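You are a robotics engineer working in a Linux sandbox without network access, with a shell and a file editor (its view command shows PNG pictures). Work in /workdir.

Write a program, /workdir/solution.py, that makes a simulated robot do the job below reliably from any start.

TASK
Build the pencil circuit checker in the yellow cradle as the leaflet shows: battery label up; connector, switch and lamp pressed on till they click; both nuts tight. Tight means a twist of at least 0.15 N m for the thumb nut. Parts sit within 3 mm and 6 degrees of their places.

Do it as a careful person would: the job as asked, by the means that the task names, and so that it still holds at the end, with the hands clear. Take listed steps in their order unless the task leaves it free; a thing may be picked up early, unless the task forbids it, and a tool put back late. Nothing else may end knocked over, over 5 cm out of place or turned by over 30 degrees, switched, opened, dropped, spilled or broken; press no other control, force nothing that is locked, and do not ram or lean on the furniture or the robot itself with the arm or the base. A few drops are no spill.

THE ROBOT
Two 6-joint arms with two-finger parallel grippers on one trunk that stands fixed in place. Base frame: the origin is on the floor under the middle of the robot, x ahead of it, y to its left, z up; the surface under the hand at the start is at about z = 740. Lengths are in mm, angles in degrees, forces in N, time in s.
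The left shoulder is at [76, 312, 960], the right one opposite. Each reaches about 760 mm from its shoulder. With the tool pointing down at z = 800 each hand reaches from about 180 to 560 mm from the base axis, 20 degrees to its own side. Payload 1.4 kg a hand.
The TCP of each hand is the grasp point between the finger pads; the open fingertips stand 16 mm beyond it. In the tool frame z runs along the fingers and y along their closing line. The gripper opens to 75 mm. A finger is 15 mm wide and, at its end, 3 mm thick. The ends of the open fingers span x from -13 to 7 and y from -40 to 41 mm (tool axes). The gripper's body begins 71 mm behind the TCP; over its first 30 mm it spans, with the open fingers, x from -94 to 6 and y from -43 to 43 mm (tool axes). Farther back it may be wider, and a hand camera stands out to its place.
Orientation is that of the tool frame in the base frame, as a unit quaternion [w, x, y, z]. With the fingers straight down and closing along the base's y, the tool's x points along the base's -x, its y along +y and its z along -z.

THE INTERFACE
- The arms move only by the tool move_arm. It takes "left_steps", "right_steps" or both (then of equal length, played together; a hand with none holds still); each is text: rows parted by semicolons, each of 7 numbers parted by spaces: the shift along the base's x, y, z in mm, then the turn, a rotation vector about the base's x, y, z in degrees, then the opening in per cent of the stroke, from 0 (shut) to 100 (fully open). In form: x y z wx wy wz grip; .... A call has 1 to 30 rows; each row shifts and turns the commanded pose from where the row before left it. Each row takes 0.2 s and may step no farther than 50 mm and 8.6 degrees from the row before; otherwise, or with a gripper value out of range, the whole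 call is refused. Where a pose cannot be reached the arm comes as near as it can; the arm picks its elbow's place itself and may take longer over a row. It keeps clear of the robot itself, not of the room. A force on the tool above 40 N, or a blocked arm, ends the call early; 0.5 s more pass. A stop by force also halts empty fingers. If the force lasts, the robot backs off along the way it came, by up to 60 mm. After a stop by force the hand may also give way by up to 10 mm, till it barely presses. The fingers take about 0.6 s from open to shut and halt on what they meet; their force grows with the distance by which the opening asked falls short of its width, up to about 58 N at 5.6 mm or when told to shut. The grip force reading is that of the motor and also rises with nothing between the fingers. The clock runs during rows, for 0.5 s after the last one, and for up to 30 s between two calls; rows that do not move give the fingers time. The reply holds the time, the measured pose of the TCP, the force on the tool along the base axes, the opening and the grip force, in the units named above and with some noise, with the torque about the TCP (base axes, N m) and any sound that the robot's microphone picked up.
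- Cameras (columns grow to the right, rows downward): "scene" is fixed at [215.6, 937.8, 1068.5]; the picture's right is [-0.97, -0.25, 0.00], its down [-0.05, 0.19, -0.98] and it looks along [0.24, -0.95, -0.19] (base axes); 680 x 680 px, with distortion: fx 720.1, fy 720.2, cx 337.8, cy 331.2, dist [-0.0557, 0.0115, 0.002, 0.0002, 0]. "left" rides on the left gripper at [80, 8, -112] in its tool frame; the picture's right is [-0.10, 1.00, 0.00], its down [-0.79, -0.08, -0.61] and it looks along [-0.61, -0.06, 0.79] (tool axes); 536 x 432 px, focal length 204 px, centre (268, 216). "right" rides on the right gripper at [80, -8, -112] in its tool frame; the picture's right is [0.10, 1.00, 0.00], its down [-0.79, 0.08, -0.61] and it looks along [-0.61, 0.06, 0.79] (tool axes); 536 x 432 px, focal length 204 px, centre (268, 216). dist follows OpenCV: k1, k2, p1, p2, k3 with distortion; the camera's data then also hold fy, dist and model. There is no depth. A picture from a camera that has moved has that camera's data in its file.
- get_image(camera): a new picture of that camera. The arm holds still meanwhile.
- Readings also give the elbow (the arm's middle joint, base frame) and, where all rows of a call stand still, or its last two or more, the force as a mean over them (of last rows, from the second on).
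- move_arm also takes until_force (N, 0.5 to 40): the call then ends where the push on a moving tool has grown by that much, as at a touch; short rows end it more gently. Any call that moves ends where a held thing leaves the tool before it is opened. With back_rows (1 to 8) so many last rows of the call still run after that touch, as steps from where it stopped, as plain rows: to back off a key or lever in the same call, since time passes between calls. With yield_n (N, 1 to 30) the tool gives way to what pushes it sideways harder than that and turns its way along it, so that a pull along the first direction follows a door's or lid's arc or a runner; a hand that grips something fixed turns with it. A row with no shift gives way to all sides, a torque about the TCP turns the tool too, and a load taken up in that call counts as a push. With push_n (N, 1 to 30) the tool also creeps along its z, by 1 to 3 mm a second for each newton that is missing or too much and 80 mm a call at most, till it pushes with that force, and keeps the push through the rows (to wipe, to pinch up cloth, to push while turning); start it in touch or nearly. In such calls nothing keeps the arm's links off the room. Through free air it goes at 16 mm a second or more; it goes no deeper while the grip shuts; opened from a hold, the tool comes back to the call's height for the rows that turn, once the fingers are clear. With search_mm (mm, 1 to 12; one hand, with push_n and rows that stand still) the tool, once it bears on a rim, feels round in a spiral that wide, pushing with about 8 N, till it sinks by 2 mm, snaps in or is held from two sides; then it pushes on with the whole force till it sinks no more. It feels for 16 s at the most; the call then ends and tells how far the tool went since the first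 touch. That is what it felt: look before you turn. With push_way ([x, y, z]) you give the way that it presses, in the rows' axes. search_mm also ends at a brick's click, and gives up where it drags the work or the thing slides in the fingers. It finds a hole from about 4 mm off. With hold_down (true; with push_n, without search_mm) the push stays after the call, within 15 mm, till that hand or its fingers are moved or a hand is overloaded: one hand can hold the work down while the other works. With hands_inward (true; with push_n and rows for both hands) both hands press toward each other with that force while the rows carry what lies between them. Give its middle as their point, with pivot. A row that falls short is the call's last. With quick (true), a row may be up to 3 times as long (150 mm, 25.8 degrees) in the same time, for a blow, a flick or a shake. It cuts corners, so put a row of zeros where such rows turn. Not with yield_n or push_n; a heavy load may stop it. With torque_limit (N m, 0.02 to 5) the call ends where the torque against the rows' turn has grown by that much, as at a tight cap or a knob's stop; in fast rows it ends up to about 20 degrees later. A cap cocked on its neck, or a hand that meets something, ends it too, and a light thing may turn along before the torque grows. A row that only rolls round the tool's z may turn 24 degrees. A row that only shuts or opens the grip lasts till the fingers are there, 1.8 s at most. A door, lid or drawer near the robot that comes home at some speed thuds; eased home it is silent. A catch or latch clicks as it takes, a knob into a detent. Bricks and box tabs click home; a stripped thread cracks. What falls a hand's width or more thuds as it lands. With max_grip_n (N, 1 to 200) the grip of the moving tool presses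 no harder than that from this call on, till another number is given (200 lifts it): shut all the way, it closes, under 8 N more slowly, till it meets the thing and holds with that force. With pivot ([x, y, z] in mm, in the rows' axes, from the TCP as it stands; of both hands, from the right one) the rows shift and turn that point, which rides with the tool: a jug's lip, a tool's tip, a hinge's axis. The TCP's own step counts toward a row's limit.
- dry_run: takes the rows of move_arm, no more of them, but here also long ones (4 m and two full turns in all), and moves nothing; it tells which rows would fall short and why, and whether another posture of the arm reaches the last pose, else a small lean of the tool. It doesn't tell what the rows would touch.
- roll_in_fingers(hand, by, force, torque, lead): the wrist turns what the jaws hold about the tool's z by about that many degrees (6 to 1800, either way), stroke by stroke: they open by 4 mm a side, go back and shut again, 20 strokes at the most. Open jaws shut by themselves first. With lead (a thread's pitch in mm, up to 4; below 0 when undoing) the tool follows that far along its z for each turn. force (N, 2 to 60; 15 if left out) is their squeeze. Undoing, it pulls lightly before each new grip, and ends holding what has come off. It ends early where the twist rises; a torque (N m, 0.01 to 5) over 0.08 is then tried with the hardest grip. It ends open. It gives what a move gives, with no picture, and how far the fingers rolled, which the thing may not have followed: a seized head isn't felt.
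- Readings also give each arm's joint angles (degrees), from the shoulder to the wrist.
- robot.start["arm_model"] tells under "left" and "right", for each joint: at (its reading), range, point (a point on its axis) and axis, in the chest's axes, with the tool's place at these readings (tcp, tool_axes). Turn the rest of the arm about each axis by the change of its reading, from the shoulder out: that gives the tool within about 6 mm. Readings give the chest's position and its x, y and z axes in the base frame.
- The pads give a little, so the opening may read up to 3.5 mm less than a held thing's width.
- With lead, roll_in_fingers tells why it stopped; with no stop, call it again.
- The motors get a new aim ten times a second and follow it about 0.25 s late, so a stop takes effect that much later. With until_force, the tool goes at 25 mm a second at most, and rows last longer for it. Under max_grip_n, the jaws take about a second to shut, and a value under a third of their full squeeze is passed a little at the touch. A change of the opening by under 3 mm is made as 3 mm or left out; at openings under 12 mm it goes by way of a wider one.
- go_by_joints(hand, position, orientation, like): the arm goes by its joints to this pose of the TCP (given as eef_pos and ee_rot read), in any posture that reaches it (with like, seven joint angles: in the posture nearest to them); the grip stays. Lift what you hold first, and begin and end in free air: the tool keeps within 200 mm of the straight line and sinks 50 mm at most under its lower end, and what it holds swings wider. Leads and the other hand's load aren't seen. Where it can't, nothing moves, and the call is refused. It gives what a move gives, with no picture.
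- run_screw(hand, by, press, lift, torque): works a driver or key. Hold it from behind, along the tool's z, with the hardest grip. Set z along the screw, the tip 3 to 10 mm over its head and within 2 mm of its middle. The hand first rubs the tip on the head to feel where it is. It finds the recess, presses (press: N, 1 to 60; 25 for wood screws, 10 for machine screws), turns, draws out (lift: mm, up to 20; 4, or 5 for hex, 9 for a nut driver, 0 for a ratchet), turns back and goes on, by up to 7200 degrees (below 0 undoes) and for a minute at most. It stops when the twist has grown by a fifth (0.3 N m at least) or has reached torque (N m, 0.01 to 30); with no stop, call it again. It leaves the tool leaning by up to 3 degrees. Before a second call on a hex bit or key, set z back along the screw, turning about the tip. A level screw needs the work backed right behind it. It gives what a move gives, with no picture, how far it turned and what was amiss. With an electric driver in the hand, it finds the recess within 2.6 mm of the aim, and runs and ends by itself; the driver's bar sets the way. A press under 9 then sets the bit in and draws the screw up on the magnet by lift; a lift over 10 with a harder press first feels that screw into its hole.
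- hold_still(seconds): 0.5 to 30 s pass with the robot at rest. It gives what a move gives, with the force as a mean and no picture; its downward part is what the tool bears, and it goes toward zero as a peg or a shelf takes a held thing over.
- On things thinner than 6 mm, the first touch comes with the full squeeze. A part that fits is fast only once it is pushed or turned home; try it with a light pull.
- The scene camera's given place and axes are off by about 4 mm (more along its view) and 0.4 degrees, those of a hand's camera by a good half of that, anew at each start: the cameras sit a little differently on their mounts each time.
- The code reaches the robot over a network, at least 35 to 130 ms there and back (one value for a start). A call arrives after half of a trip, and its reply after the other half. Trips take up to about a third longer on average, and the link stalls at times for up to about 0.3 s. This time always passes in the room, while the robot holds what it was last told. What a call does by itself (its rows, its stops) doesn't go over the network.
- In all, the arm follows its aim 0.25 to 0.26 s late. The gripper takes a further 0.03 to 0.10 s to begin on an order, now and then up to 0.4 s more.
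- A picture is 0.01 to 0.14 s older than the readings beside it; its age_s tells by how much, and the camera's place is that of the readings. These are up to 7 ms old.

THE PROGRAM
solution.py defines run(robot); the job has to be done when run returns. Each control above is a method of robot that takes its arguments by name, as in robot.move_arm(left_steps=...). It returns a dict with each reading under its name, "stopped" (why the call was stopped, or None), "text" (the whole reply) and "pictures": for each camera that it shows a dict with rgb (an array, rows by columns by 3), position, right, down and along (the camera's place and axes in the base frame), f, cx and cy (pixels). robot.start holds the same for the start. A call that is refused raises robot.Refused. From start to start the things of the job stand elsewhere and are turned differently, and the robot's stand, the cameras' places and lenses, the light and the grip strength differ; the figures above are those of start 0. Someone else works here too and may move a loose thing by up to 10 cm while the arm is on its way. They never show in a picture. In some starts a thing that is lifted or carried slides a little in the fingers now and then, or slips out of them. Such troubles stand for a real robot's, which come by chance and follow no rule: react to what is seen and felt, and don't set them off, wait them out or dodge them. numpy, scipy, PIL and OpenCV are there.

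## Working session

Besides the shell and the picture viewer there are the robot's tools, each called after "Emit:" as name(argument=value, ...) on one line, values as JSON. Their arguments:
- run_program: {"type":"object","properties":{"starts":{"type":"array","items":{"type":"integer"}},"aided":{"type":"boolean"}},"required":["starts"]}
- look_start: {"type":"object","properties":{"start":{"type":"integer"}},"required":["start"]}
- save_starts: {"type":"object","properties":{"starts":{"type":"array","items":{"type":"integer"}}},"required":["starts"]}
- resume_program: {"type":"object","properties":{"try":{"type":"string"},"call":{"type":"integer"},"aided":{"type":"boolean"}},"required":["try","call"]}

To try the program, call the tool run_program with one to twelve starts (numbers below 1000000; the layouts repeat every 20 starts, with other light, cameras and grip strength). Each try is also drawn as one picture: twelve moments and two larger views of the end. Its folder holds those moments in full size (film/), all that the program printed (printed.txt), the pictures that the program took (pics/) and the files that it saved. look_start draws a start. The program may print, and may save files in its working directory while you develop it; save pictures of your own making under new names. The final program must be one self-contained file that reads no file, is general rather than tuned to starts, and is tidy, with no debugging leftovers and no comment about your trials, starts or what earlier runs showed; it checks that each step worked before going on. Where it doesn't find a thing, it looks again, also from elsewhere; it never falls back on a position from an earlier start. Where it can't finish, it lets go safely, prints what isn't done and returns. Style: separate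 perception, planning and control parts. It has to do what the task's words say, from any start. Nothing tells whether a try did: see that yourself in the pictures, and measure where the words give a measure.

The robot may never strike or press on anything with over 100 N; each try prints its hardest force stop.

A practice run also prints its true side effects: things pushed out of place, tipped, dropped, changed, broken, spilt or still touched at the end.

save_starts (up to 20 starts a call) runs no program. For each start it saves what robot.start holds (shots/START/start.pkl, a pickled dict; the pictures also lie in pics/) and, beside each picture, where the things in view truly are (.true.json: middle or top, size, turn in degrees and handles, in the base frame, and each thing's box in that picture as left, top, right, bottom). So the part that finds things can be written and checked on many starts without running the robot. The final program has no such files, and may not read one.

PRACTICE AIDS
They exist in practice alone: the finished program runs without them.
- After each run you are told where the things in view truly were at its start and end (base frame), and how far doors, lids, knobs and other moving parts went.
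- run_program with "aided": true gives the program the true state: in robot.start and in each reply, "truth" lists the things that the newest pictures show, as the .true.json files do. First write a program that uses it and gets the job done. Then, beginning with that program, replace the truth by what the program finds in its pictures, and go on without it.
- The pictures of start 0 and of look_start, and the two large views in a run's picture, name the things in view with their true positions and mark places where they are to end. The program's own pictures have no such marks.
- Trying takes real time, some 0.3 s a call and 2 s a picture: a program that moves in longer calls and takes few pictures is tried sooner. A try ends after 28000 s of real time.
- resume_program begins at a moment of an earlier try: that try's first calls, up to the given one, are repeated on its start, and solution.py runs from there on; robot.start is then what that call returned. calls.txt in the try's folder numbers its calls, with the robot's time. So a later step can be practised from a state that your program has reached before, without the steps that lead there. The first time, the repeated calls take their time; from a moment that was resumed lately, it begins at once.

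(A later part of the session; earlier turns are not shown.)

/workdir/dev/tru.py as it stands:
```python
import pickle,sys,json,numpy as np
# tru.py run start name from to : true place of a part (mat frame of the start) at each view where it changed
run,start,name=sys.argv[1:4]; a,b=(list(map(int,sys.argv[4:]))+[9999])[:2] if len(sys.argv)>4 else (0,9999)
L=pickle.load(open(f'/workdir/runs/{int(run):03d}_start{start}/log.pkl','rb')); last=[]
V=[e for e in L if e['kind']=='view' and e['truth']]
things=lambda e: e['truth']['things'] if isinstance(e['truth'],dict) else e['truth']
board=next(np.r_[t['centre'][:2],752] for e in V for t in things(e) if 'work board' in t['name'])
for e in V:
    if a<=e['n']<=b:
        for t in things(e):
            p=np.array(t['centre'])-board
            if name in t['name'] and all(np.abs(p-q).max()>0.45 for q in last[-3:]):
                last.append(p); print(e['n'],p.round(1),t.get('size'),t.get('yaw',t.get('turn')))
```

Emit:
run_program(starts=[352,353,354,355,356,357,358,359,360,363,366,380], aided=true)

```text
start 352: the program ran to its end; ended at 858 s after 591 calls; force stops 0; side effects: none; picture: runs/031_start352/film.png
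truly, at the start (base frame, mm): kit battery middle [374.0, 310.0, 761.0], turned -90.0 degrees; probe pencil middle [323.0, 230.0, 769.0], turned 0.0 degrees; probe pencil middle [323.0, 180.0, 769.0], turned 0.0 degrees; clamp bar middle [371.0, 131.0, 756.0], turned 15.0 degrees; clamp bar middle [426.0, 60.0, 756.0], turned -95.0 degrees; battery connector middle [275.0, 310.0, 759.0], turned -90.0 degrees; thumb nut middle [219.0, -81.0, 759.0], turned 22.0 degrees; thumb nut middle [344.0, -106.0, 759.0], turned -15.0 degrees; plug-in switch middle [428.0, -210.0, 765.0], turned 131.0 degrees; plug-in lamp middle [471.0, -188.0, 767.0], turned -150.0 degrees; checker cradle middle [303.0, 55.0, 773.0], turned -90.0 degrees; green work board middle [325.0, 55.0, 755.0], turned -90.0 degrees; circuit checker leaflet middle [636.0, 21.0, 873.0], turned -94.0 degrees
truly, at the end (base frame, mm): kit battery middle [323.0, 56.0, 766.0], turned -90.0 degrees; probe pencil middle [355.0, 79.0, 771.0], turned -178.0 degrees; probe pencil middle [355.0, 33.0, 771.0], turned -178.0 degrees; clamp bar middle [375.0, 56.0, 779.0], turned 90.0 degrees; clamp bar middle [281.0, 55.0, 779.0], turned -90.0 degrees; battery connector middle [352.0, 55.0, 766.0], turned -90.0 degrees; thumb nut middle [375.0, 55.0, 790.0], turned -41.0 degrees; thumb nut middle [281.0, 56.0, 790.0], turned 155.0 degrees; plug-in switch middle [237.0, 71.0, 772.0], turned -90.0 degrees; plug-in lamp middle [237.0, 41.0, 775.0], turned -90.0 degrees; grey school sock middle [296.0, 614.0, 748.0], its own corners (two of the hem, then the upper outer ends) [[331.0, 755.0, 749.0], [230.0, 620.0, 749.0], [306.0, 462.0, 750.0], [355.0, 490.0, 751.0]], the middle of its top edge [301.0, 642.0,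 745.0], 100% lying open; grey school sock middle [212.0, 614.0, 748.0], its own corners (two of the hem, then the upper outer ends) [[247.0, 755.0, 749.0], [146.0, 620.0, 749.0], [222.0, 462.0, 750.0], [271.0, 490.0, 751.0]], the middle of its top edge [217.0, 642.0, 745.0], 100% lying open; sock tray middle [250.0, 613.0, 746.0], turned -90.0 degrees; pink wiping cloth middle [476.0, 558.0, 766.0], its own corners [[511.0, 470.0, 753.0], [499.0, 541.0, 745.0], [441.0, 681.0, 786.0], [514.0, 499.0, 777.0]], 24% lying open; shirt tub middle [540.0, -555.0, 775.0], turned 0.0 degrees; orange t-shirt middle [559.0, -541.0, 779.0], its own corners (two of the hem, then the upper outer ends) [[619.0, -517.0, 745.0], [568.0, -564.0, 745.0], [451.0, -531.0, 745.0], [534.0, -502.0, 745.0]], the middle of its top edge [543.0, -519.0, 820.0], 17% lying open
The circuit checker is built.

start 353: the program ran to its end; ended at 1468 s after 856 calls; force stops 0; side effects: none; picture: runs/031_start353/film.png
truly, at the start (base frame, mm): kit battery middle [374.0, 310.0, 761.0], turned -90.0 degrees; probe pencil middle [323.0, 230.0, 769.0], turned 0.0 degrees; probe pencil middle [323.0, 180.0, 769.0], turned 0.0 degrees; clamp bar middle [464.0, -59.0, 756.0], turned -88.0 degrees; clamp bar middle [419.0, 209.0, 756.0], turned -164.0 degrees; battery connector middle [275.0, 310.0, 759.0], turned -90.0 degrees; thumb nut middle [312.0, -74.0, 759.0], turned 168.0 degrees; thumb nut middle [221.0, -126.0, 759.0], turned -2.0 degrees; plug-in switch middle [216.0, -169.0, 765.0], turned -179.0 degrees; plug-in lamp middle [236.0, -265.0, 767.0], turned 57.0 degrees; checker cradle middle [303.0, 55.0, 773.0], turned -90.0 degrees; green work board middle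 [325.0, 55.0, 755.0], turned -90.0 degrees; pink wiping cloth middle [476.0, 558.0, 766.0], its own corners [[511.0, 470.0, 753.0], [499.0, 541.0, 745.0], [441.0, 681.0, 786.0], [514.0, 499.0, 777.0]], 24% lying open; circuit checker leaflet middle [616.0, 5.0, 873.0], turned -92.0 degrees; grey school sock middle [296.0, 614.0, 748.0], its own corners (two of the hem, then the upper outer ends) [[331.0, 755.0, 749.0], [230.0, 620.0, 749.0], [306.0, 462.0, 750.0], [355.0, 490.0, 751.0]], the middle of its top edge [301.0, 642.0, 745.0], 100% lying open; sock tray middle [250.0, 613.0, 746.0], turned -90.0 degrees
truly, at the end (base frame, mm): kit battery middle [323.0, 54.0, 766.0], turned -90.0 degrees; probe pencil middle [355.0, 77.0, 771.0], turned 175.0 degrees; probe pencil middle [355.0, 31.0, 771.0], turned 174.0 degrees; clamp bar middle [281.0, 54.0, 779.0], turned -90.0 degrees; clamp bar middle [375.0, 53.0, 779.0], turned -91.0 degrees; battery connector middle [353.0, 54.0, 766.0], turned -90.0 degrees; thumb nut middle [375.0, 54.0, 790.0], turned -24.0 degrees; thumb nut middle [281.0, 55.0, 790.0], turned 130.0 degrees; plug-in switch middle [279.0, -195.0, 768.0], turned -90.0 degrees; plug-in lamp middle [236.0, -265.0, 767.0], turned 57.0 degrees; grey school sock middle [296.0, 614.0, 748.0], its own corners (two of the hem, then the upper outer ends) [[331.0, 755.0, 749.0], [230.0, 620.0, 749.0], [306.0, 462.0, 750.0], [355.0, 490.0, 751.0]], the middle of its top edge [301.0, 642.0, 745.0], 100% lying open; grey school sock middle [212.0, 614.0, 748.0], its own corners (two of the hem, then the upper outer ends) [[247.0, 755.0, 749.0], [146.0, 620.0, 749.0], [222.0, 462.0, 750.0], [271.0, 490.0, 751.0]], the middle of its top edge [217.0, 642.0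, 745.0], 100% lying open; sock tray middle [250.0, 613.0, 746.0], turned -90.0 degrees; pink wiping cloth middle [476.0, 558.0, 766.0], its own corners [[511.0, 470.0, 753.0], [499.0, 541.0, 745.0], [441.0, 681.0, 786.0], [514.0, 499.0, 777.0]], 24% lying open; washing tray middle [495.0, 613.0, 757.0], turned -90.0 degrees; shirt tub middle [540.0, -555.0, 775.0], turned 0.0 degrees
near thumb nut: stopped in row 17 (right hand): the held thing left the tool; the commanded pose is now the measured one
near thumb nut: right hand out of reach, approached as far as the arm can
switch: the switch is not where it was
switch: the switch is not where it was
switch: the switch is not where it was
switch: the switch is not where it was
switch: the switch is not where it was
switch: the switch is not where it was
switch: the switch is not where it was
switch: the switch is not where it was
switch: the switch has jumped in the closing jaws
switch: the switch is not where it was
switch: the switch is not where it was
switch: the switch has jumped in the closing jaws
switch: right hand out of reach, approached as far as the arm can
Stopped: the switch could not be fitted.  Not done: switch, lamp

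start 354: the program ran to its end; ended at 1078 s after 710 calls; force stops 0; side effects: none; picture: runs/031_start354/film.png
truly, at the start (base frame, mm): kit battery middle [524.0, 260.0, 761.0], turned -90.0 degrees; probe pencil middle [473.0, 180.0, 769.0], turned -1.0 degrees; probe pencil middle [473.0, 130.0, 769.0], turned -1.0 degrees; clamp bar middle [568.0, 53.0, 756.0], turned -82.0 degrees; clamp bar middle [356.0, -93.0, 756.0], turned -34.0 degrees; battery connector middle [425.0, 260.0, 759.0], turned -90.0 degrees; thumb nut middle [343.0, -16.0, 759.0], turned -168.0 degrees; thumb nut middle [360.0, -147.0, 759.0], turned 58.0 degrees; plug-in switch middle [377.0, -279.0, 765.0], turned -178.0 degrees; plug-in lamp middle [496.0, -304.0, 767.0], turned 18.0 degrees; checker cradle middle [453.0, 5.0, 773.0], turned -90.0 degrees; grey school sock middle [362.0, 564.0, 748.0], its own corners (two of the hem, then the upper outer ends) [[397.0, 706.0, 749.0], [296.0, 570.0, 749.0], [372.0, 412.0, 750.0], [421.0, 440.0, 751.0]], the middle of its top edge [366.0, 592.0, 745.0], 100% lying open; green work board middle [475.0, 5.0, 755.0], turned -90.0 degrees; sock tray middle [400.0, 563.0, 746.0], turned -90.0 degrees; grey school sock middle [446.0, 564.0, 748.0], its own corners (two of the hem, then the upper outer ends) [[481.0, 706.0, 749.0], [380.0, 570.0, 749.0], [456.0, 412.0, 750.0], [505.0, 440.0, 751.0]], the middle of its top edge [450.0, 592.0, 745.0], 100% lying open; pink wiping cloth middle [626.0, 509.0, 766.0], its own corners [[660.0, 421.0, 753.0], [649.0, 491.0, 745.0], [591.0, 631.0, 786.0], [664.0, 450.0, 777.0]], 24% lying open
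truly, at the end (base frame, mm): kit battery middle [473.0, 4.0, 766.0], turned -90.0 degrees; probe pencil middle [505.0, -18.0, 771.0], turned 178.0 degrees; probe pencil middle [506.0, 27.0, 771.0], turned 178.0 degrees; clamp bar middle [431.0, 6.0, 779.0], turned -92.0 degrees; clamp bar middle [525.0, 4.0, 779.0], turned -89.0 degrees; battery connector middle [503.0, 4.0, 766.0], turned -90.0 degrees; thumb nut middle [431.0, 5.0, 790.0], turned 107.0 degrees; thumb nut middle [525.0, 4.0, 790.0], turned -39.0 degrees; plug-in switch middle [387.0, 20.0, 772.0], turned -90.0 degrees; plug-in lamp middle [387.0, -10.0, 775.0], turned 90.0 degrees; grey school sock middle [362.0, 564.0, 748.0], its own corners (two of the hem, then the upper outer ends) [[397.0, 706.0, 749.0], [296.0, 570.0, 749.0], [372.0, 412.0, 750.0], [421.0, 440.0, 751.0]], the middle of its top edge [366.0, 592.0, 745.0], 100% lying open; sock tray middle [400.0, 563.0, 746.0], turned -90.0 degrees; grey school sock middle [446.0, 564.0, 748.0], its own corners (two of the hem, then the upper outer ends) [[481.0, 706.0, 749.0], [380.0, 570.0, 749.0], [456.0, 412.0, 750.0], [505.0, 440.0, 751.0]], the middle of its top edge [450.0, 592.0, 745.0], 100% lying open; pink wiping cloth middle [626.0, 509.0, 766.0], its own corners [[660.0, 421.0, 753.0], [649.0, 491.0, 745.0], [591.0, 631.0, 786.0], [664.0, 450.0, 777.0]], 24% lying open
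right pencil: stopped in row 9 (left hand): the held thing left the tool; the commanded pose is now the measured one
The circuit checker is built.

start 355: the program ran to its end; ended at 1061 s after 737 calls; force stops 0; side effects: none; picture: runs/031_start355/film.png
truly, at the start (base frame, mm): kit battery middle [474.0, 210.0, 761.0], turned -90.0 degrees; probe pencil middle [423.0, 130.0, 769.0], turned -4.0 degrees; probe pencil middle [423.0, 80.0, 769.0], turned -4.0 degrees; clamp bar middle [547.0, -90.0, 756.0], turned 29.0 degrees; clamp bar middle [319.0, -144.0, 756.0], turned -81.0 degrees; battery connector middle [375.0, 210.0, 759.0], turned -90.0 degrees; thumb nut middle [511.0, 10.0, 759.0], turned -165.0 degrees; thumb nut middle [389.0, -204.0, 759.0], turned 9.0 degrees; plug-in switch middle [429.0, -401.0, 748.0], turned 159.0 degrees; plug-in lamp middle [307.0, -359.0, 767.0], turned 30.0 degrees; checker cradle middle [403.0, -45.0, 773.0], turned -90.0 degrees; green work board middle [425.0, -45.0, 755.0], turned -90.0 degrees; circuit checker leaflet middle [734.0, -74.0, 873.0], turned -97.0 degrees
truly, at the end (base frame, mm): kit battery middle [424.0, -45.0, 766.0], turned -91.0 degrees; probe pencil middle [456.0, -23.0, 771.0], turned 156.0 degrees; probe pencil middle [455.0, -69.0, 771.0], turned 155.0 degrees; clamp bar middle [475.0, -45.0, 779.0], turned 89.0 degrees; clamp bar middle [382.0, -44.0, 779.0], turned -91.0 degrees; battery connector middle [453.0, -46.0, 766.0], turned -91.0 degrees; thumb nut middle [475.0, -46.0, 790.0], turned 162.0 degrees; thumb nut middle [381.0, -45.0, 790.0], turned 180.0 degrees; plug-in switch middle [337.0, -30.0, 772.0], turned 89.0 degrees; plug-in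 lamp middle [337.0, -60.0, 775.0], turned -91.0 degrees; grey school sock middle [312.0, 514.0, 748.0], its own corners (two of the hem, then the upper outer ends) [[347.0, 655.0, 749.0], [246.0, 520.0, 749.0], [322.0, 362.0, 750.0], [371.0, 390.0, 751.0]], the middle of its top edge [317.0, 542.0, 745.0], 100% lying open; sock tray middle [350.0, 513.0, 746.0], turned -90.0 degrees; grey school sock middle [396.0, 514.0, 748.0], its own corners (two of the hem, then the upper outer ends) [[431.0, 655.0, 749.0], [330.0, 520.0, 749.0], [406.0, 362.0, 750.0], [455.0, 390.0, 751.0]], the middle of its top edge [401.0, 542.0, 745.0], 100% lying open; pink wiping cloth middle [576.0, 458.0, 766.0], its own corners [[611.0, 370.0, 753.0], [599.0, 441.0, 745.0], [541.0, 581.0, 786.0], [614.0, 399.0, 777.0]], 24% lying open; washing tray middle [595.0, 513.0, 757.0], turned -90.0 degrees; blue wiping cloth middle [595.0, 600.0, 762.0], its own corners [[639.0, 583.0, 745.0], [583.0, 509.0, 746.0], [580.0, 638.0, 775.0], [653.0, 686.0, 757.0]], 24% lying open
lamp: the lamp is not where it was
The circuit checker is built.

start 356: the program ran to its end; ended at 727 s after 503 calls; force stops 0; side effects: none; picture: runs/031_start356/film.png
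truly, at the start (base frame, mm): kit battery middle [424.0, 160.0, 761.0], turned -90.0 degrees; probe pencil middle [373.0, 80.0, 769.0], turned 1.0 degrees; probe pencil middle [373.0, 30.0, 769.0], turned 1.0 degrees; clamp bar middle [479.0, -174.0, 756.0], turned 36.0 degrees; clamp bar middle [389.0, -185.0, 756.0], turned 68.0 degrees; battery connector middle [325.0, 160.0, 759.0], turned -90.0 degrees; thumb nut middle [240.0, -204.0, 759.0], turned -99.0 degrees; thumb nut middle [338.0, -262.0, 759.0], turned 124.0 degrees; plug-in switch middle [395.0, -354.0, 765.0], turned 29.0 degrees; plug-in lamp middle [498.0, -385.0, 767.0], turned 36.0 degrees; checker cradle middle [353.0, -95.0, 773.0], turned -90.0 degrees; green work board middle [375.0, -95.0, 755.0], turned -90.0 degrees; circuit checker leaflet middle [676.0, -137.0, 873.0], turned -100.0 degrees
truly, at the end (base frame, mm): kit battery middle [373.0, -96.0, 766.0], turned -91.0 degrees; probe pencil middle [406.0, -73.0, 771.0], turned 166.0 degrees; probe pencil middle [405.0, -119.0, 771.0], turned 162.0 degrees; clamp bar middle [426.0, -97.0, 779.0], turned -91.0 degrees; clamp bar middle [332.0, -95.0, 779.0], turned 89.0 degrees; battery connector middle [403.0, -96.0, 766.0], turned -91.0 degrees; thumb nut middle [425.0, -96.0, 790.0], turned -102.0 degrees; thumb nut middle [331.0, -95.0, 790.0], turned -93.0 degrees; plug-in switch middle [288.0, -80.0, 772.0], turned 90.0 degrees; plug-in lamp middle [287.0, -110.0, 775.0], turned 90.0 degrees; grey school sock middle [262.0, 464.0, 748.0], its own corners (two of the hem, then the upper outer ends) [[297.0, 605.0, 749.0], [196.0, 470.0, 749.0], [272.0, 312.0, 750.0], [321.0, 340.0, 751.0]], the middle of its top edge [267.0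, 492.0, 745.0], 100% lying open; sock tray middle [300.0, 463.0, 746.0], turned -90.0 degrees; grey school sock middle [346.0, 464.0, 748.0], its own corners (two of the hem, then the upper outer ends) [[381.0, 605.0, 749.0], [280.0, 470.0, 749.0], [356.0, 312.0, 750.0], [405.0, 340.0, 751.0]], the middle of its top edge [351.0, 492.0, 745.0], 100% lying open; pink wiping cloth middle [526.0, 408.0, 766.0], its own corners [[561.0, 320.0, 753.0], [549.0, 391.0, 745.0], [491.0, 531.0, 786.0], [564.0, 349.0, 777.0]], 24% lying open; washing tray middle [545.0, 463.0, 757.0], turned -90.0 degrees; checker cradle middle [354.0, -95.0, 773.0], turned -90.0 degrees
The circuit checker is built.

start 357: the program ran to its end; ended at 893 s after 617 calls; force stops 0; side effects: none; picture: runs/031_start357/film.png
truly, at the start (base frame, mm): kit battery middle [424.0, 210.0, 761.0], turned -90.0 degrees; probe pencil middle [373.0, 130.0, 769.0], turned -1.0 degrees; probe pencil middle [373.0, 80.0, 769.0], turned -1.0 degrees; clamp bar middle [498.0, -65.0, 756.0], turned 154.0 degrees; clamp bar middle [503.0, 17.0, 756.0], turned -110.0 degrees; battery connector middle [325.0, 210.0, 759.0], turned -90.0 degrees; thumb nut middle [390.0, -163.0, 759.0], turned -140.0 degrees; thumb nut middle [243.0, -200.0, 759.0], turned -111.0 degrees; plug-in switch middle [453.0, -316.0, 765.0], turned -95.0 degrees; plug-in lamp middle [404.0, -392.0, 756.0], turned -23.0 degrees; checker cradle middle [353.0, -45.0, 773.0], turned -90.0 degrees; green work board middle [375.0, -45.0, 755.0], turned -90.0 degrees; circuit checker leaflet middle [681.0, -101.0, 873.0], turned -89.0 degrees
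truly, at the end (base frame, mm): kit battery middle [373.0, -46.0, 766.0], turned -91.0 degrees; probe pencil middle [405.0, -69.0, 771.0], turned 178.0 degrees; probe pencil middle [405.0, -23.0, 771.0], turned 178.0 degrees; clamp bar middle [331.0, -46.0, 779.0], turned 89.0 degrees; clamp bar middle [425.0, -46.0, 779.0], turned -91.0 degrees; battery connector middle [402.0, -46.0, 766.0], turned -91.0 degrees; thumb nut middle [331.0, -45.0, 790.0], turned 14.0 degrees; thumb nut middle [425.0, -46.0, 790.0], turned -69.0 degrees; plug-in switch middle [287.0, -30.0, 772.0], turned 89.0 degrees; plug-in lamp middle [286.0, -60.0, 774.0], turned -91.0 degrees; grey school sock middle [262.0, 514.0, 748.0], its own corners (two of the hem, then the upper outer ends) [[297.0, 655.0, 749.0], [196.0, 520.0, 749.0], [272.0, 362.0, 750.0], [321.0, 390.0, 751.0]], the middle of its top edge [267.0, 542.0, 745.0], 100% lying open; sock tray middle [300.0, 513.0, 746.0], turned -90.0 degrees; grey school sock middle [346.0, 514.0, 748.0], its own corners (two of the hem, then the upper outer ends) [[381.0, 655.0, 749.0], [280.0, 520.0, 749.0], [356.0, 362.0, 750.0], [405.0, 390.0, 751.0]], the middle of its top edge [351.0, 542.0, 745.0], 100% lying open; pink wiping cloth middle [526.0, 458.0, 766.0], its own corners [[561.0, 370.0, 753.0], [549.0, 441.0, 745.0], [491.0, 581.0, 786.0], [564.0, 399.0, 777.0]], 24% lying open; washing tray middle [545.0, 513.0, 757.0], turned -90.0 degrees; blue wiping cloth middle [545.0, 600.0, 762.0], its own corners [[589.0, 583.0, 745.0], [533.0, 509.0, 746.0], [530.0, 638.0, 775.0], [603.0, 686.0, 757.0]], 24% lying open
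far thumb nut: stopped in row 8 (right hand): the held thing left the tool; the commanded pose is now the measured one
The circuit checker is built.

start 358: the program ran to its end; ended at 959 s after 616 calls; force stops 0; side effects: none; picture: runs/031_start358/film.png
truly, at the start (base frame, mm): kit battery middle [474.0, 260.0, 761.0], turned -90.0 degrees; probe pencil middle [423.0, 180.0, 769.0], turned -1.0 degrees; probe pencil middle [423.0, 130.0, 769.0], turned -1.0 degrees; clamp bar middle [535.0, -5.0, 756.0], turned 4.0 degrees; clamp bar middle [479.0, -61.0, 756.0], turned -156.0 degrees; battery connector middle [375.0, 260.0, 759.0], turned -90.0 degrees; thumb nut middle [288.0, -59.0, 759.0], turned -129.0 degrees; thumb nut middle [470.0, -155.0, 759.0], turned 176.0 degrees; plug-in switch middle [303.0, -290.0, 765.0], turned -91.0 degrees; plug-in lamp middle [546.0, -262.0, 767.0], turned -155.0 degrees; checker cradle middle [403.0, 5.0, 773.0], turned -90.0 degrees; green work board middle [425.0, 5.0, 755.0], turned -90.0 degrees; circuit checker leaflet middle [709.0, -66.0, 873.0], turned -87.0 degrees
truly, at the end (base frame, mm): kit battery middle [424.0, 5.0, 766.0], turned -90.0 degrees; probe pencil middle [456.0, 28.0, 771.0], turned 167.0 degrees; probe pencil middle [456.0, -18.0, 771.0], turned 161.0 degrees; clamp bar middle [382.0, 5.0, 779.0], turned -90.0 degrees; clamp bar middle [475.0, 5.0, 779.0], turned -91.0 degrees; battery connector middle [453.0, 5.0, 766.0], turned -90.0 degrees; thumb nut middle [382.0, 5.0, 790.0], turned 5.0 degrees; thumb nut middle [476.0, 5.0, 790.0], turned 6.0 degrees; plug-in switch middle [338.0, 20.0, 772.0], turned -90.0 degrees; plug-in lamp middle [337.0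, -10.0, 775.0], turned 90.0 degrees; grey school sock middle [312.0, 564.0, 748.0], its own corners (two of the hem, then the upper outer ends) [[347.0, 705.0, 749.0], [246.0, 570.0, 749.0], [322.0, 412.0, 750.0], [371.0, 440.0, 751.0]], the middle of its top edge [317.0, 592.0, 745.0], 100% lying open; sock tray middle [350.0, 563.0, 746.0], turned -90.0 degrees; grey school sock middle [396.0, 564.0, 748.0], its own corners (two of the hem, then the upper outer ends) [[431.0, 705.0, 749.0], [330.0, 570.0, 749.0], [406.0, 412.0, 750.0], [455.0, 440.0, 751.0]], the middle of its top edge [401.0, 592.0, 745.0], 100% lying open; pink wiping cloth middle [576.0, 508.0, 766.0], its own corners [[611.0, 420.0, 753.0], [599.0, 491.0, 745.0], [541.0, 631.0, 786.0], [614.0, 449.0, 777.0]], 24% lying open; washing tray middle [595.0, 563.0, 757.0], turned -90.0 degrees
The circuit checker is built.

start 359: the program ran to its end; ended at 831 s after 534 calls; force stops 0; side effects: none; picture: runs/031_start359/film.png
truly, at the start (base frame, mm): kit battery middle [424.0, 210.0, 761.0], turned -90.0 degrees; probe pencil middle [373.0, 130.0, 769.0], turned -4.0 degrees; probe pencil middle [373.0, 80.0, 769.0], turned -4.0 degrees; clamp bar middle [250.0, -178.0, 756.0], turned -11.0 degrees; clamp bar middle [507.0, -166.0, 756.0], turned -123.0 degrees; battery connector middle [325.0, 210.0, 759.0], turned -90.0 degrees; thumb nut middle [494.0, 51.0, 759.0], turned -80.0 degrees; thumb nut middle [327.0, -207.0, 759.0], turned 47.0 degrees; plug-in switch middle [276.0, -363.0, 765.0], turned 100.0 degrees; plug-in lamp middle [266.0, -270.0, 767.0], turned 10.0 degrees; checker cradle middle [353.0, -45.0, 773.0], turned -90.0 degrees; green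 work board middle [375.0, -45.0, 755.0], turned -90.0 degrees; circuit checker leaflet middle [688.0, -63.0, 873.0], turned -101.0 degrees
truly, at the end (base frame, mm): kit battery middle [373.0, -46.0, 766.0], turned -90.0 degrees; probe pencil middle [406.0, -23.0, 771.0], turned 176.0 degrees; probe pencil middle [405.0, -69.0, 771.0], turned 175.0 degrees; clamp bar middle [331.0, -45.0, 779.0], turned -91.0 degrees; clamp bar middle [425.0, -45.0, 779.0], turned -91.0 degrees; battery connector middle [402.0, -46.0, 766.0], turned -90.0 degrees; thumb nut middle [425.0, -46.0, 790.0], turned -127.0 degrees; thumb nut middle [331.0, -45.0, 790.0], turned -172.0 degrees; plug-in switch middle [287.0, -30.0, 772.0], turned -90.0 degrees; plug-in lamp middle [287.0, -60.0, 775.0], turned 90.0 degrees; grey school sock middle [262.0, 514.0, 748.0], its own corners (two of the hem, then the upper outer ends) [[297.0, 655.0, 749.0], [196.0, 520.0, 749.0], [272.0, 362.0, 750.0], [321.0, 390.0, 751.0]], the middle of its top edge [267.0, 542.0, 745.0], 100% lying open; sock tray middle [300.0, 513.0, 746.0], turned -90.0 degrees; grey school sock middle [346.0, 514.0, 748.0], its own corners (two of the hem, then the upper outer ends) [[381.0, 655.0, 749.0], [280.0, 520.0, 749.0], [356.0, 362.0, 750.0], [405.0, 390.0, 751.0]], the middle of its top edge [351.0, 542.0, 745.0], 100% lying open; pink wiping cloth middle [526.0, 458.0, 766.0], its own corners [[561.0, 370.0, 753.0], [549.0, 441.0, 745.0], [491.0, 581.0, 786.0], [564.0, 399.0, 777.0]], 24% lying open; washing tray middle [545.0, 513.0, 757.0], turned -90.0 degrees; blue wiping cloth middle [545.0, 600.0, 762.0], its own corners [[589.0, 583.0, 745.0], [533.0, 509.0, 746.0], [530.0, 638.0, 775.0], [603.0, 686.0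, 757.0]], 24% lying open
battery: the battery is not where it was
The circuit checker is built.

start 360: the program ran to its end; ended at 1070 s after 688 calls; force stops 0; side effects: none; picture: runs/031_start360/film.png
truly, at the start (base frame, mm): kit battery middle [574.0, 310.0, 761.0], turned -90.0 degrees; probe pencil middle [523.0, 230.0, 769.0], turned 0.0 degrees; probe pencil middle [523.0, 180.0, 769.0], turned 0.0 degrees; clamp bar middle [608.0, 148.0, 756.0], turned -160.0 degrees; clamp bar middle [571.0, -27.0, 756.0], turned 120.0 degrees; battery connector middle [475.0, 310.0, 759.0], turned -90.0 degrees; thumb nut middle [379.0, -13.0, 759.0], turned -135.0 degrees; thumb nut middle [390.0, -134.0, 759.0], turned 63.0 degrees; plug-in switch middle [441.0, -254.0, 765.0], turned 122.0 degrees; plug-in lamp middle [572.0, -270.0, 767.0], turned -27.0 degrees; grey school sock middle [412.0, 614.0, 748.0], its own corners (two of the hem, then the upper outer ends) [[447.0, 755.0, 749.0], [346.0, 620.0, 749.0], [422.0, 462.0, 750.0], [471.0, 490.0, 751.0]], the middle of its top edge [417.0, 642.0, 745.0], 100% lying open; sock tray middle [450.0, 613.0, 746.0], turned -90.0 degrees; grey school sock middle [496.0, 614.0, 748.0], its own corners (two of the hem, then the upper outer ends) [[531.0, 755.0, 749.0], [430.0, 620.0, 749.0], [506.0, 462.0, 750.0], [555.0, 490.0, 751.0]], the middle of its top edge [501.0, 642.0, 745.0], 100% lying open; checker cradle middle [503.0, 55.0, 773.0], turned -90.0 degrees; green work board middle [525.0, 55.0, 755.0], turned -90.0 degrees
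truly, at the end (base frame, mm): kit battery middle [524.0, 55.0, 766.0], turned -91.0 degrees; probe pencil middle [556.0, 77.0, 771.0], turned 176.0 degrees; probe pencil middle [555.0, 31.0, 771.0], turned 176.0 degrees; clamp bar middle [482.0, 56.0, 779.0], turned 88.0 degrees; clamp bar middle [575.0, 55.0, 779.0], turned 91.0 degrees; battery connector middle [554.0, 54.0, 766.0], turned -91.0 degrees; thumb nut middle [481.0, 55.0, 790.0], turned 12.0 degrees; thumb nut middle [575.0, 54.0, 790.0], turned 46.0 degrees; plug-in switch middle [438.0, 71.0, 772.0], turned 89.0 degrees; plug-in lamp middle [437.0, 41.0, 775.0], turned 89.0 degrees; grey school sock middle [412.0, 614.0, 748.0], its own corners (two of the hem, then the upper outer ends) [[447.0, 755.0, 749.0], [346.0, 620.0, 749.0], [422.0, 462.0, 750.0], [471.0, 490.0, 751.0]], the middle of its top edge [417.0, 642.0, 745.0], 100% lying open; sock tray middle [450.0, 613.0, 746.0], turned -90.0 degrees; grey school sock middle [496.0, 614.0, 748.0], its own corners (two of the hem, then the upper outer ends) [[531.0, 755.0, 749.0], [430.0, 620.0, 749.0], [506.0, 462.0, 750.0], [555.0, 490.0, 751.0]], the middle of its top edge [501.0, 642.0, 745.0], 100% lying open
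The circuit checker is built.

start 363: the program ran to its end; ended at 1173 s after 828 calls; force stops 0; side effects: none; picture: runs/031_start363/film.png
truly, at the start (base frame, mm): kit battery middle [524.0, 160.0, 761.0], turned -90.0 degrees; probe pencil middle [473.0, 80.0, 769.0], turned -1.0 degrees; probe pencil middle [473.0, 30.0, 769.0], turned -1.0 degrees; clamp bar middle [523.0, -2.0, 756.0], turned -49.0 degrees; clamp bar middle [456.0, -187.0, 756.0], turned -93.0 degrees; battery connector middle [425.0, 160.0, 759.0], turned -90.0 degrees; thumb nut middle [369.0, -181.0, 759.0], turned -32.0 degrees; thumb nut middle [339.0, -275.0, 759.0], turned 166.0 degrees; plug-in switch middle [645.0, -353.0, 750.0], turned -94.0 degrees; plug-in lamp middle [479.0, -361.0, 767.0], turned 141.0 degrees; grey school sock middle [362.0, 464.0, 748.0], its own corners (two of the hem, then the upper outer ends) [[397.0, 605.0, 749.0], [296.0, 470.0, 749.0], [372.0, 312.0, 750.0], [421.0, 340.0, 751.0]], the middle of its top edge [367.0, 492.0, 745.0], 100% lying open; sock tray middle [400.0, 463.0, 746.0], turned -90.0 degrees; grey school sock middle [446.0, 464.0, 748.0], its own corners (two of the hem, then the upper outer ends) [[481.0, 605.0, 749.0], [380.0, 470.0, 749.0], [456.0, 312.0, 750.0], [505.0, 340.0, 751.0]], the middle of its top edge [451.0, 492.0, 745.0], 100% lying open; checker cradle middle [454.0, -95.0, 773.0], turned -90.0 degrees; green work board middle [475.0, -95.0, 755.0], turned -90.0 degrees; pink wiping cloth middle [626.0, 408.0, 766.0], its own corners [[661.0, 320.0, 753.0], [649.0, 391.0, 745.0], [591.0, 531.0, 786.0], [664.0, 349.0, 777.0]], 24% lying open
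truly, at the end (base frame, mm): kit battery middle [474.0, -95.0, 766.0], turned -91.0 degrees; probe pencil middle [506.0, -73.0, 771.0], turned -175.0 degrees; probe pencil middle [505.0, -119.0, 771.0], turned -173.0 degrees; clamp bar middle [432.0, -95.0, 779.0], turned -91.0 degrees; clamp bar middle [525.0, -96.0, 779.0], turned -91.0 degrees; battery connector middle [503.0, -96.0, 766.0], turned -91.0 degrees; thumb nut middle [432.0, -95.0, 790.0], turned 113.0 degrees; thumb nut middle [526.0, -96.0, 790.0], turned -173.0 degrees; plug-in switch middle [388.0, -80.0, 772.0], turned -91.0 degrees; plug-in lamp middle [387.0, -110.0, 775.0], turned -91.0 degrees; grey school sock middle [362.0, 464.0, 748.0], its own corners (two of the hem, then the upper outer ends) [[397.0, 605.0, 749.0], [296.0, 470.0, 749.0], [372.0, 312.0, 750.0], [421.0, 340.0, 751.0]], the middle of its top edge [367.0, 492.0, 745.0], 100% lying open; sock tray middle [400.0, 463.0, 746.0], turned -90.0 degrees; grey school sock middle [446.0, 464.0, 748.0], its own corners (two of the hem, then the upper outer ends) [[481.0, 605.0, 749.0], [380.0, 470.0, 749.0], [456.0, 312.0, 750.0], [505.0, 340.0, 751.0]], the middle of its top edge [451.0, 492.0, 745.0], 100% lying open; pink wiping cloth middle [626.0, 408.0, 766.0], its own corners [[661.0, 320.0, 753.0], [649.0, 391.0, 745.0], [591.0, 531.0, 786.0], [664.0, 349.0, 777.0]], 24% lying open; washing tray middle [645.0, 463.0, 757.0], turned -90.0 degrees; checker cradle middle [454.0, -95.0, 773.0], turned -91.0 degrees
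left pencil: it has not stayed in its place
The circuit checker is built.

start 366: the program ran to its end; ended at 981 s after 631 calls; force stops 0; side effects: none; picture: runs/031_start366/film.png
truly, at the start (base frame, mm): kit battery middle [474.0, 260.0, 761.0], turned -90.0 degrees; probe pencil middle [423.0, 180.0, 769.0], turned -2.0 degrees; probe pencil middle [423.0, 130.0, 769.0], turned -2.0 degrees; clamp bar middle [558.0, 45.0, 756.0], turned -77.0 degrees; clamp bar middle [514.0, -69.0, 756.0], turned -26.0 degrees; battery connector middle [375.0, 260.0, 759.0], turned -90.0 degrees; thumb nut middle [281.0, 36.0, 759.0], turned 85.0 degrees; thumb nut middle [280.0, -171.0, 759.0], turned -114.0 degrees; plug-in switch middle [454.0, -320.0, 765.0], turned 93.0 degrees; plug-in lamp middle [521.0, -244.0, 767.0], turned -42.0 degrees; checker cradle middle [403.0, 5.0, 773.0], turned -90.0 degrees; green work board middle [425.0, 5.0, 755.0], turned -90.0 degrees; grey school sock middle [312.0, 564.0, 748.0], its own corners (two of the hem, then the upper outer ends) [[347.0, 706.0, 749.0], [246.0, 570.0, 749.0], [322.0, 412.0, 750.0], [371.0, 440.0, 751.0]], the middle of its top edge [316.0, 592.0, 745.0], 100% lying open; grey school sock middle [396.0, 564.0, 748.0], its own corners (two of the hem, then the upper outer ends) [[431.0, 706.0, 749.0], [330.0, 570.0, 749.0], [406.0, 412.0, 750.0], [455.0, 440.0, 751.0]], the middle of its top edge [400.0, 592.0, 745.0], 100% lying open; sock tray middle [350.0, 563.0, 746.0], turned -90.0 degrees; pink wiping cloth middle [576.0, 509.0, 766.0], its own corners [[610.0, 421.0, 753.0], [599.0, 491.0, 745.0], [541.0, 631.0, 786.0], [614.0, 449.0, 777.0]], 24% lying open
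truly, at the end (base frame, mm): kit battery middle [423.0, 5.0, 766.0], turned -90.0 degrees; probe pencil middle [455.0, 27.0, 771.0], turned -180.0 degrees; probe pencil middle [455.0, -19.0, 771.0], turned -179.0 degrees; clamp bar middle [381.0, 5.0, 779.0], turned -90.0 degrees; clamp bar middle [475.0, 4.0, 779.0], turned -91.0 degrees; battery connector middle [453.0, 5.0, 766.0], turned -90.0 degrees; thumb nut middle [475.0, 4.0, 790.0], turned 39.0 degrees; thumb nut middle [381.0, 5.0, 790.0], turned 73.0 degrees; plug-in switch middle [337.0, 21.0, 772.0], turned -91.0 degrees; plug-in lamp middle [337.0, -9.0, 775.0], turned 89.0 degrees; sock tray middle [350.0, 563.0, 746.0], turned -90.0 degrees; washing tray middle [595.0, 563.0, 757.0], turned -90.0 degrees
The circuit checker is built.

start 380: the program ran to its end; ended at 1210 s after 794 calls; force stops 0; side effects: none; picture: runs/031_start380/film.png
truly, at the start (base frame, mm): kit battery middle [574.0, 310.0, 761.0], turned -90.0 degrees; probe pencil middle [523.0, 230.0, 769.0], turned 0.0 degrees; probe pencil middle [523.0, 180.0, 769.0], turned 0.0 degrees; clamp bar middle [608.0, 148.0, 756.0], turned -160.0 degrees; clamp bar middle [571.0, -27.0, 756.0], turned 120.0 degrees; battery connector middle [475.0, 310.0, 759.0], turned -90.0 degrees; thumb nut middle [379.0, -13.0, 759.0], turned -135.0 degrees; thumb nut middle [390.0, -134.0, 759.0], turned 63.0 degrees; plug-in switch middle [441.0, -254.0, 765.0], turned 122.0 degrees; plug-in lamp middle [572.0, -270.0, 767.0], turned -27.0 degrees; grey school sock middle [412.0, 614.0, 748.0], its own corners (two of the hem, then the upper outer ends) [[447.0, 756.0, 749.0], [346.0, 620.0, 749.0], [422.0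, 462.0, 750.0], [471.0, 490.0, 751.0]], the middle of its top edge [416.0, 642.0, 745.0], 100% lying open; sock tray middle [450.0, 613.0, 746.0], turned -90.0 degrees; grey school sock middle [496.0, 614.0, 748.0], its own corners (two of the hem, then the upper outer ends) [[531.0, 756.0, 749.0], [430.0, 620.0, 749.0], [506.0, 462.0, 750.0], [555.0, 490.0, 751.0]], the middle of its top edge [500.0, 642.0, 745.0], 100% lying open; checker cradle middle [503.0, 55.0, 773.0], turned -90.0 degrees; green work board middle [525.0, 55.0, 755.0], turned -90.0 degrees
truly, at the end (base frame, mm): kit battery middle [524.0, 55.0, 766.0], turned -91.0 degrees; probe pencil middle [557.0, 78.0, 771.0], turned 174.0 degrees; probe pencil middle [556.0, 32.0, 771.0], turned 175.0 degrees; clamp bar middle [576.0, 54.0, 779.0], turned -89.0 degrees; clamp bar middle [482.0, 56.0, 779.0], turned 88.0 degrees; battery connector middle [553.0, 55.0, 766.0], turned -91.0 degrees; thumb nut middle [482.0, 56.0, 790.0], turned -139.0 degrees; thumb nut middle [576.0, 55.0, 790.0], turned 40.0 degrees; plug-in switch middle [438.0, 71.0, 772.0], turned -91.0 degrees; plug-in lamp middle [438.0, 41.0, 775.0], turned 90.0 degrees; grey school sock middle [412.0, 614.0, 748.0], its own corners (two of the hem, then the upper outer ends) [[447.0, 756.0, 749.0], [346.0, 620.0, 749.0], [422.0, 462.0, 750.0], [471.0, 490.0, 751.0]], the middle of its top edge [416.0, 642.0, 745.0], 100% lying open; sock tray middle [450.0, 613.0, 746.0], turned -90.0 degrees; grey school sock middle [496.0, 614.0, 748.0], its own corners (two of the hem, then the upper outer ends) [[531.0, 756.0, 749.0], [430.0, 620.0, 749.0], [506.0, 462.0, 750.0], [555.0, 490.0, 751.0]], the middle of its top edge [500.0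, 642.0, 745.0], 100% lying open
switch: stopped in row 16 (right hand): the held thing left the tool; the commanded pose is now the measured one
The circuit checker is built.
```

```bash
cd /workdir; grep -n "STEP\|CAUGHT\|FITTED\|plan \|RECOUNT\|^[a-z]\|found" runs/031_start353/trace.txt | awk -F: '$1>380' | cut -c1-170 | head -120; python3 dev/tru.py 031 353 switch | cut -c1-100 | head -30
```

```text
421:  FITTED far clamp bar [-0.    0.11  0.    0.    0.   -0.06] False
423:STEP near clamp bar
431:   found clamp bar 1.50 [ 138.86 -114.04    4.5 ] [0. 0. 1.] 92
432:STEP near clamp bar
433:  plan clamp bar True 15.5 ('right', 'open 27/14', array([-25. ,   0. ,  14.2]), 'pick z,x', array([-0.,  0., -1.]), array([ 0.03, -1.  , -0.  ]), 'put', array([-44.5
492:  FITTED near clamp bar [ 0.22 -0.12  0.    0.    0.    0.86] False
494:STEP near thumb nut
495:  plan thumb nut True 7.8 ('right', 'open 35/22', array([ 0. ,  0. , 12.7]), 'pick z,x', array([-0.,  0., -1.]), array([-0.71,  0.71,  0.  ]), 'put', array([-44.45,  
513:near thumb nut: stopped in row 17 (right hand): the held thing left the tool; the commanded pose is now the measured one
519:STEP near thumb nut
527:   found thumb nut 1.53 [-103.8  -181.06    9.05] [0. 0. 1.] 13
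528:   found thumb nut 1.50 [ -33.9  -120.87    9.05] [0. 0. 1.] 16
529:STEP near thumb nut
530:  plan thumb nut True 7.3 ('right', 'open 35/22', array([ 0. ,  0. , 12.7]), 'pick z,x', array([ 0., -0., -1.]), array([ 0.23, -0.97,  0.  ]), 'put', array([-44.45,  
532:near thumb nut: right hand out of reach, approached as far as the arm can
536:STEP near thumb nut
537:  plan thumb nut True 9.0 ('right', 'open 35/22', array([ 0.  ,  1.66, 12.59]), 'pick z,x', array([-0.12,  0.04, -0.99]), array([-0.95,  0.29,  0.13]), 'put', array([
579:  FITTED near thumb nut [-0.35 -0.42  0.    0.    0.    0.  ] False
581:STEP near thumb nut
671:STEP far thumb nut
672:  plan thumb nut True 8.8 ('left', 'open 35/22', array([-0. ,  0. , 12.7]), 'pick z,x', array([-0., -0., -1.]), array([ 0.7 ,  0.72, -0.  ]), 'put', array([49.63, -0.
725:  FITTED far thumb nut [-0.39 -0.33  0.    0.    0.    0.  ] False
727:STEP far thumb nut
823:STEP switch
832:   found switch 1.25 [-108.91 -223.89   14.  ] [0. 0. 1.] 2
833:STEP switch
834:  plan switch True 30.0 ('right', 'open 29/16', array([-0. ,  0. , 14.2]), 'pick z,x', array([ 0.,  0., -1.]), array([-1.  , -0.04, -0.  ]), 'put', array([-88.1 ,  15
844:switch: the switch is not where it was
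850:STEP switch
858:   found switch 1.25 [-109.   -224.13   14.  ] [0. 0. 1.] 2
866:   found switch 1.24 [-108.97 -223.95   14.  ] [0. 0. 1.] 2
867:STEP switch
868:  plan switch True 37.9 ('left', 'open 29/16', array([-0. ,  0. , 14.2]), 'pick z,x', array([-0., -0., -1.]), array([-1.  , -0.03,  0.  ]), 'put', array([-88.1 ,  15.
879:switch: the switch is not where it was
885:STEP switch
894:   found switch 1.25 [-109.02 -224.07   14.  ] [0. 0. 1.] 2
902:   found switch 1.23 [-108.95 -223.89   14.  ] [0. 0. 1.] 3
903:STEP switch
904:  plan switch True 42.0 ('right', 'open 29/16', array([-0. ,  0. , 14.2]), 'pick z,x', array([ 0.,  0., -1.]), array([-1.  , -0.05, -0.  ]), 'put', array([-88.1 ,  15
914:switch: the switch is not where it was
920:STEP switch
928:   found switch 1.24 [-108.99 -224.08   14.  ] [0. 0. 1.] 1
936:   found switch 1.26 [-108.92 -223.86   14.  ] [0. 0. 1.] 2
937:STEP switch
938:  plan switch True 49.7 ('left', 'open 29/16', array([-0. ,  0. , 14.2]), 'pick z,x', array([-0., -0., -1.]), array([-1.  , -0.03,  0.  ]), 'put', array([-88.1 ,  15.
949:switch: the switch is not where it was
955:STEP switch
964:   found switch 1.25 [-109.01 -224.05   14.  ] [0. 0. 1.] 1
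972:   found switch 1.23 [-108.99 -223.91   14.  ] [0. 0. 1.] 1
973:STEP switch
974:  plan switch True 54.0 ('right', 'open 29/16', array([-0. ,  0. , 14.2]), 'pick z,x', array([ 0.,  0., -1.]), array([-1.  , -0.03, -0.  ]), 'put', array([-88.1 ,  15
984:switch: the switch is not where it was
990:STEP switch
998:   found switch 1.25 [-108.95 -224.08   14.  ] [0. 0. 1.] 2
1006:   found switch 1.24 [-108.97 -223.99   14.  ] [0. 0. 1.] 2
1007:STEP switch
1008:  plan switch True 61.8 ('left', 'open 29/16', array([-0. ,  0. , 14.2]), 'pick z,x', array([-0., -0., -1.]), array([-1.  , -0.03,  0.  ]), 'put', array([-88.1 ,  15
1019:switch: the switch is not where it was
1025:STEP switch
1034:   found switch 1.23 [-108.98 -224.02   14.  ] [0. 0. 1.] 1
1042:   found switch 1.26 [-109.   -223.86   14.  ] [0. 0. 1.] 2
1043:STEP switch
1044:  plan switch True 66.0 ('right', 'open 29/16', array([-0. ,  0. , 14.2]), 'pick z,x', array([ 0.,  0., -1.]), array([-1.  , -0.03, -0.  ]), 'put', array([-88.1 ,  1
1054:switch: the switch is not where it was
1060:STEP switch
1068:   found switch 1.24 [-109.02 -224.04   14.  ] [0. 0. 1.] 2
1076:   found switch 1.25 [-108.95 -223.89   14.  ] [0. 0. 1.] 2
1077:STEP switch
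1078:  plan switch True 73.7 ('left', 'open 29/16', array([-0. ,  0. , 14.2]), 'pick z,x', array([-0., -0., -1.]), array([-1.  , -0.04,  0.  ]), 'put', array([-88.1 ,  15
1089:switch: the switch is not where it was
1095:STEP switch
1104:   found switch 1.23 [-108.98 -224.11   14.  ] [0. 0. 1.] 2
1112:   found switch 1.25 [-108.93 -223.9    14.  ] [0. 0. 1.] 2
1113:STEP switch
1114:  plan switch True 78.0 ('right', 'open 29/16', array([-0. ,  0. , 14.2]), 'pick z,x', array([ 0.,  0., -1.]), array([-1.  , -0.04, -0.  ]), 'put', array([-88.1 ,  1
1133:switch: the switch has jumped in the closing jaws
1139:STEP switch
1147:   found switch 1.19 [-108.99 -222.83   14.  ] [0. 0. 1.] 3
1155:   found switch 1.27 [-108.99 -223.08   14.  ] [0. 0. 1.] 2
1156:STEP switch
1157:  plan switch True 84.8 ('left', 'open 29/16', array([-0. ,  0. , 14.2]), 'pick z,x', array([-0., -0., -1.]), array([-1.  , -0.04,  0.  ]), 'put', array([-88.1 ,  15
1168:switch: the switch is not where it was
1174:STEP switch
1183:   found switch 1.23 [-109.05 -223.13   14.  ] [0. 0. 1.] 3
1191:   found switch 1.24 [-109.   -223.02   14.  ] [0. 0. 1.] 3
1192:STEP switch
1193:  plan switch True 90.0 ('right', 'open 29/16', array([-0. ,  0. , 14.2]), 'pick z,x', array([ 0.,  0., -1.]), array([-1.  , -0.04, -0.  ]), 'put', array([-88.1 ,  1
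1203:switch: the switch is not where it was
1209:STEP switch
1217:   found switch 1.25 [-109.09 -222.99   14.  ] [0. 0. 1.] 2
1225:   found switch 1.26 [-108.98 -223.03   14.  ] [0. 0. 1.] 2
1226:STEP switch
1227:  plan switch True 96.8 ('left', 'open 29/16', array([-0. ,  0. , 14.2]), 'pick z,x', array([-0., -0., -1.]), array([-1.  , -0.04,  0.  ]), 'put', array([-88.1 ,  15
1259:switch: the switch has jumped in the closing jaws
1265:STEP switch
1274:   found switch 1.34 [-110.01 -208.51    7.85] [0. 1. 0.] -175
1282:STEP switch
1290:   found switch 1.42 [-100.75 -114.33    7.85] [0. 1. 0.] -175
1291:   found switch 0.43 [ 27.97 451.37  -4.15] [0. 1. 0.] -110
1299:   found switch 1.33 [-100.57 -114.5     7.85] [0. 1. 0.] -176
1300:STEP switch
1301:  plan switch True inf None
1302:  plan switch False 105.8 ('right', 'open 25/20', array([ 0. , 14.2, -0. ]), 'pick z,x', array([-0.,  0., -1.]), array([ 0.08, -1.  , -0.  ]), 'put', array([ -30.  ,
1304:switch: right hand out of reach, approached as far as the arm can
1308:STEP switch
1309:  plan switch True inf None
1310:  plan switch False 112.4 ('left', 'open 25/20', array([ 0. , 14.2, -0. ]), 'pick z,x', array([-0.,  0., -1.]), array([-0.08,  1.  ,  0.  ]), 'put', array([  10.  , 
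1367:   found switch 1.38 [   9.2  -111.46    7.85] [0. 1. 0.] -46
1368:   found switch 0.66 [263.7  -20.91  -4.15] [0. 1. 0.] 84
1369:STEP switch
1377:   found switch 1.36 [   8.94 -111.25    7.85] [0. 1. 0.] -46
1378:STEP switch
1379:  plan switch True inf None
1380:  plan switch False 67.7 ('right', 'open 33/20', array([  0.  , -10.08,   7.73]), 'pick z,x', array([ 0.43,  0.43, -0.79]), array([-0.57, -0.56, -0.61]), 'put', arra
1427:   found switch 1.25 [ -44.12 -249.44   14.  ] [0. 0. 1.] 90
9 [-109. -224.   13.] [20.0, 16.0, 26.0] -179.0
683 [-109. -223.   13.] [20.0, 16.0, 26.0] -178.0
762 [-109. -224.   14.] [20.0, 16.0, 26.0] -177.0
766 [-110. -209.    8.] [20.0, 16.0, 26.0] -178.0
779 [-103. -140.    8.] [20.0, 16.0, 26.0] -176.0
781 [-101. -115.    8.] [20.0, 16.0, 26.0] -176.0
808 [   9. -112.   29.] [20.0, 16.0, 26.0] -46.0
810 [  11. -108.   20.] [20.0, 16.0, 26.0] -45.0
812 [  11. -109.   21.] [20.0, 16.0, 26.0] -45.0
814 [  10. -110.   20.] [20.0, 16.0, 26.0] -45.0
816 [   9. -109.   15.] [20.0, 16.0, 26.0] -45.0
818 [   9. -111.   11.] [20.0, 16.0, 26.0] -45.0
820 [   9. -111.    8.] [20.0, 16.0, 26.0] -45.0
839 [   8. -111.    8.] [20.0, 16.0, 26.0] -45.0
841 [ -48. -251.   42.] [20.0, 16.0, 26.0] -90.0
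843 [ -51. -251.   29.] [20.0, 16.0, 26.0] -90.0
845 [ -49. -251.   32.] [20.0, 16.0, 26.0] -90.0
847 [ -51. -251.   27.] [20.0, 16.0, 26.0] -90.0
849 [ -50. -250.   23.] [20.0, 16.0, 26.0] -90.0
851 [ -50. -250.   19.] [20.0, 16.0, 26.0] -90.0
855 [ -46. -250.   16.] [20.0, 16.0, 26.0] -90.0
```

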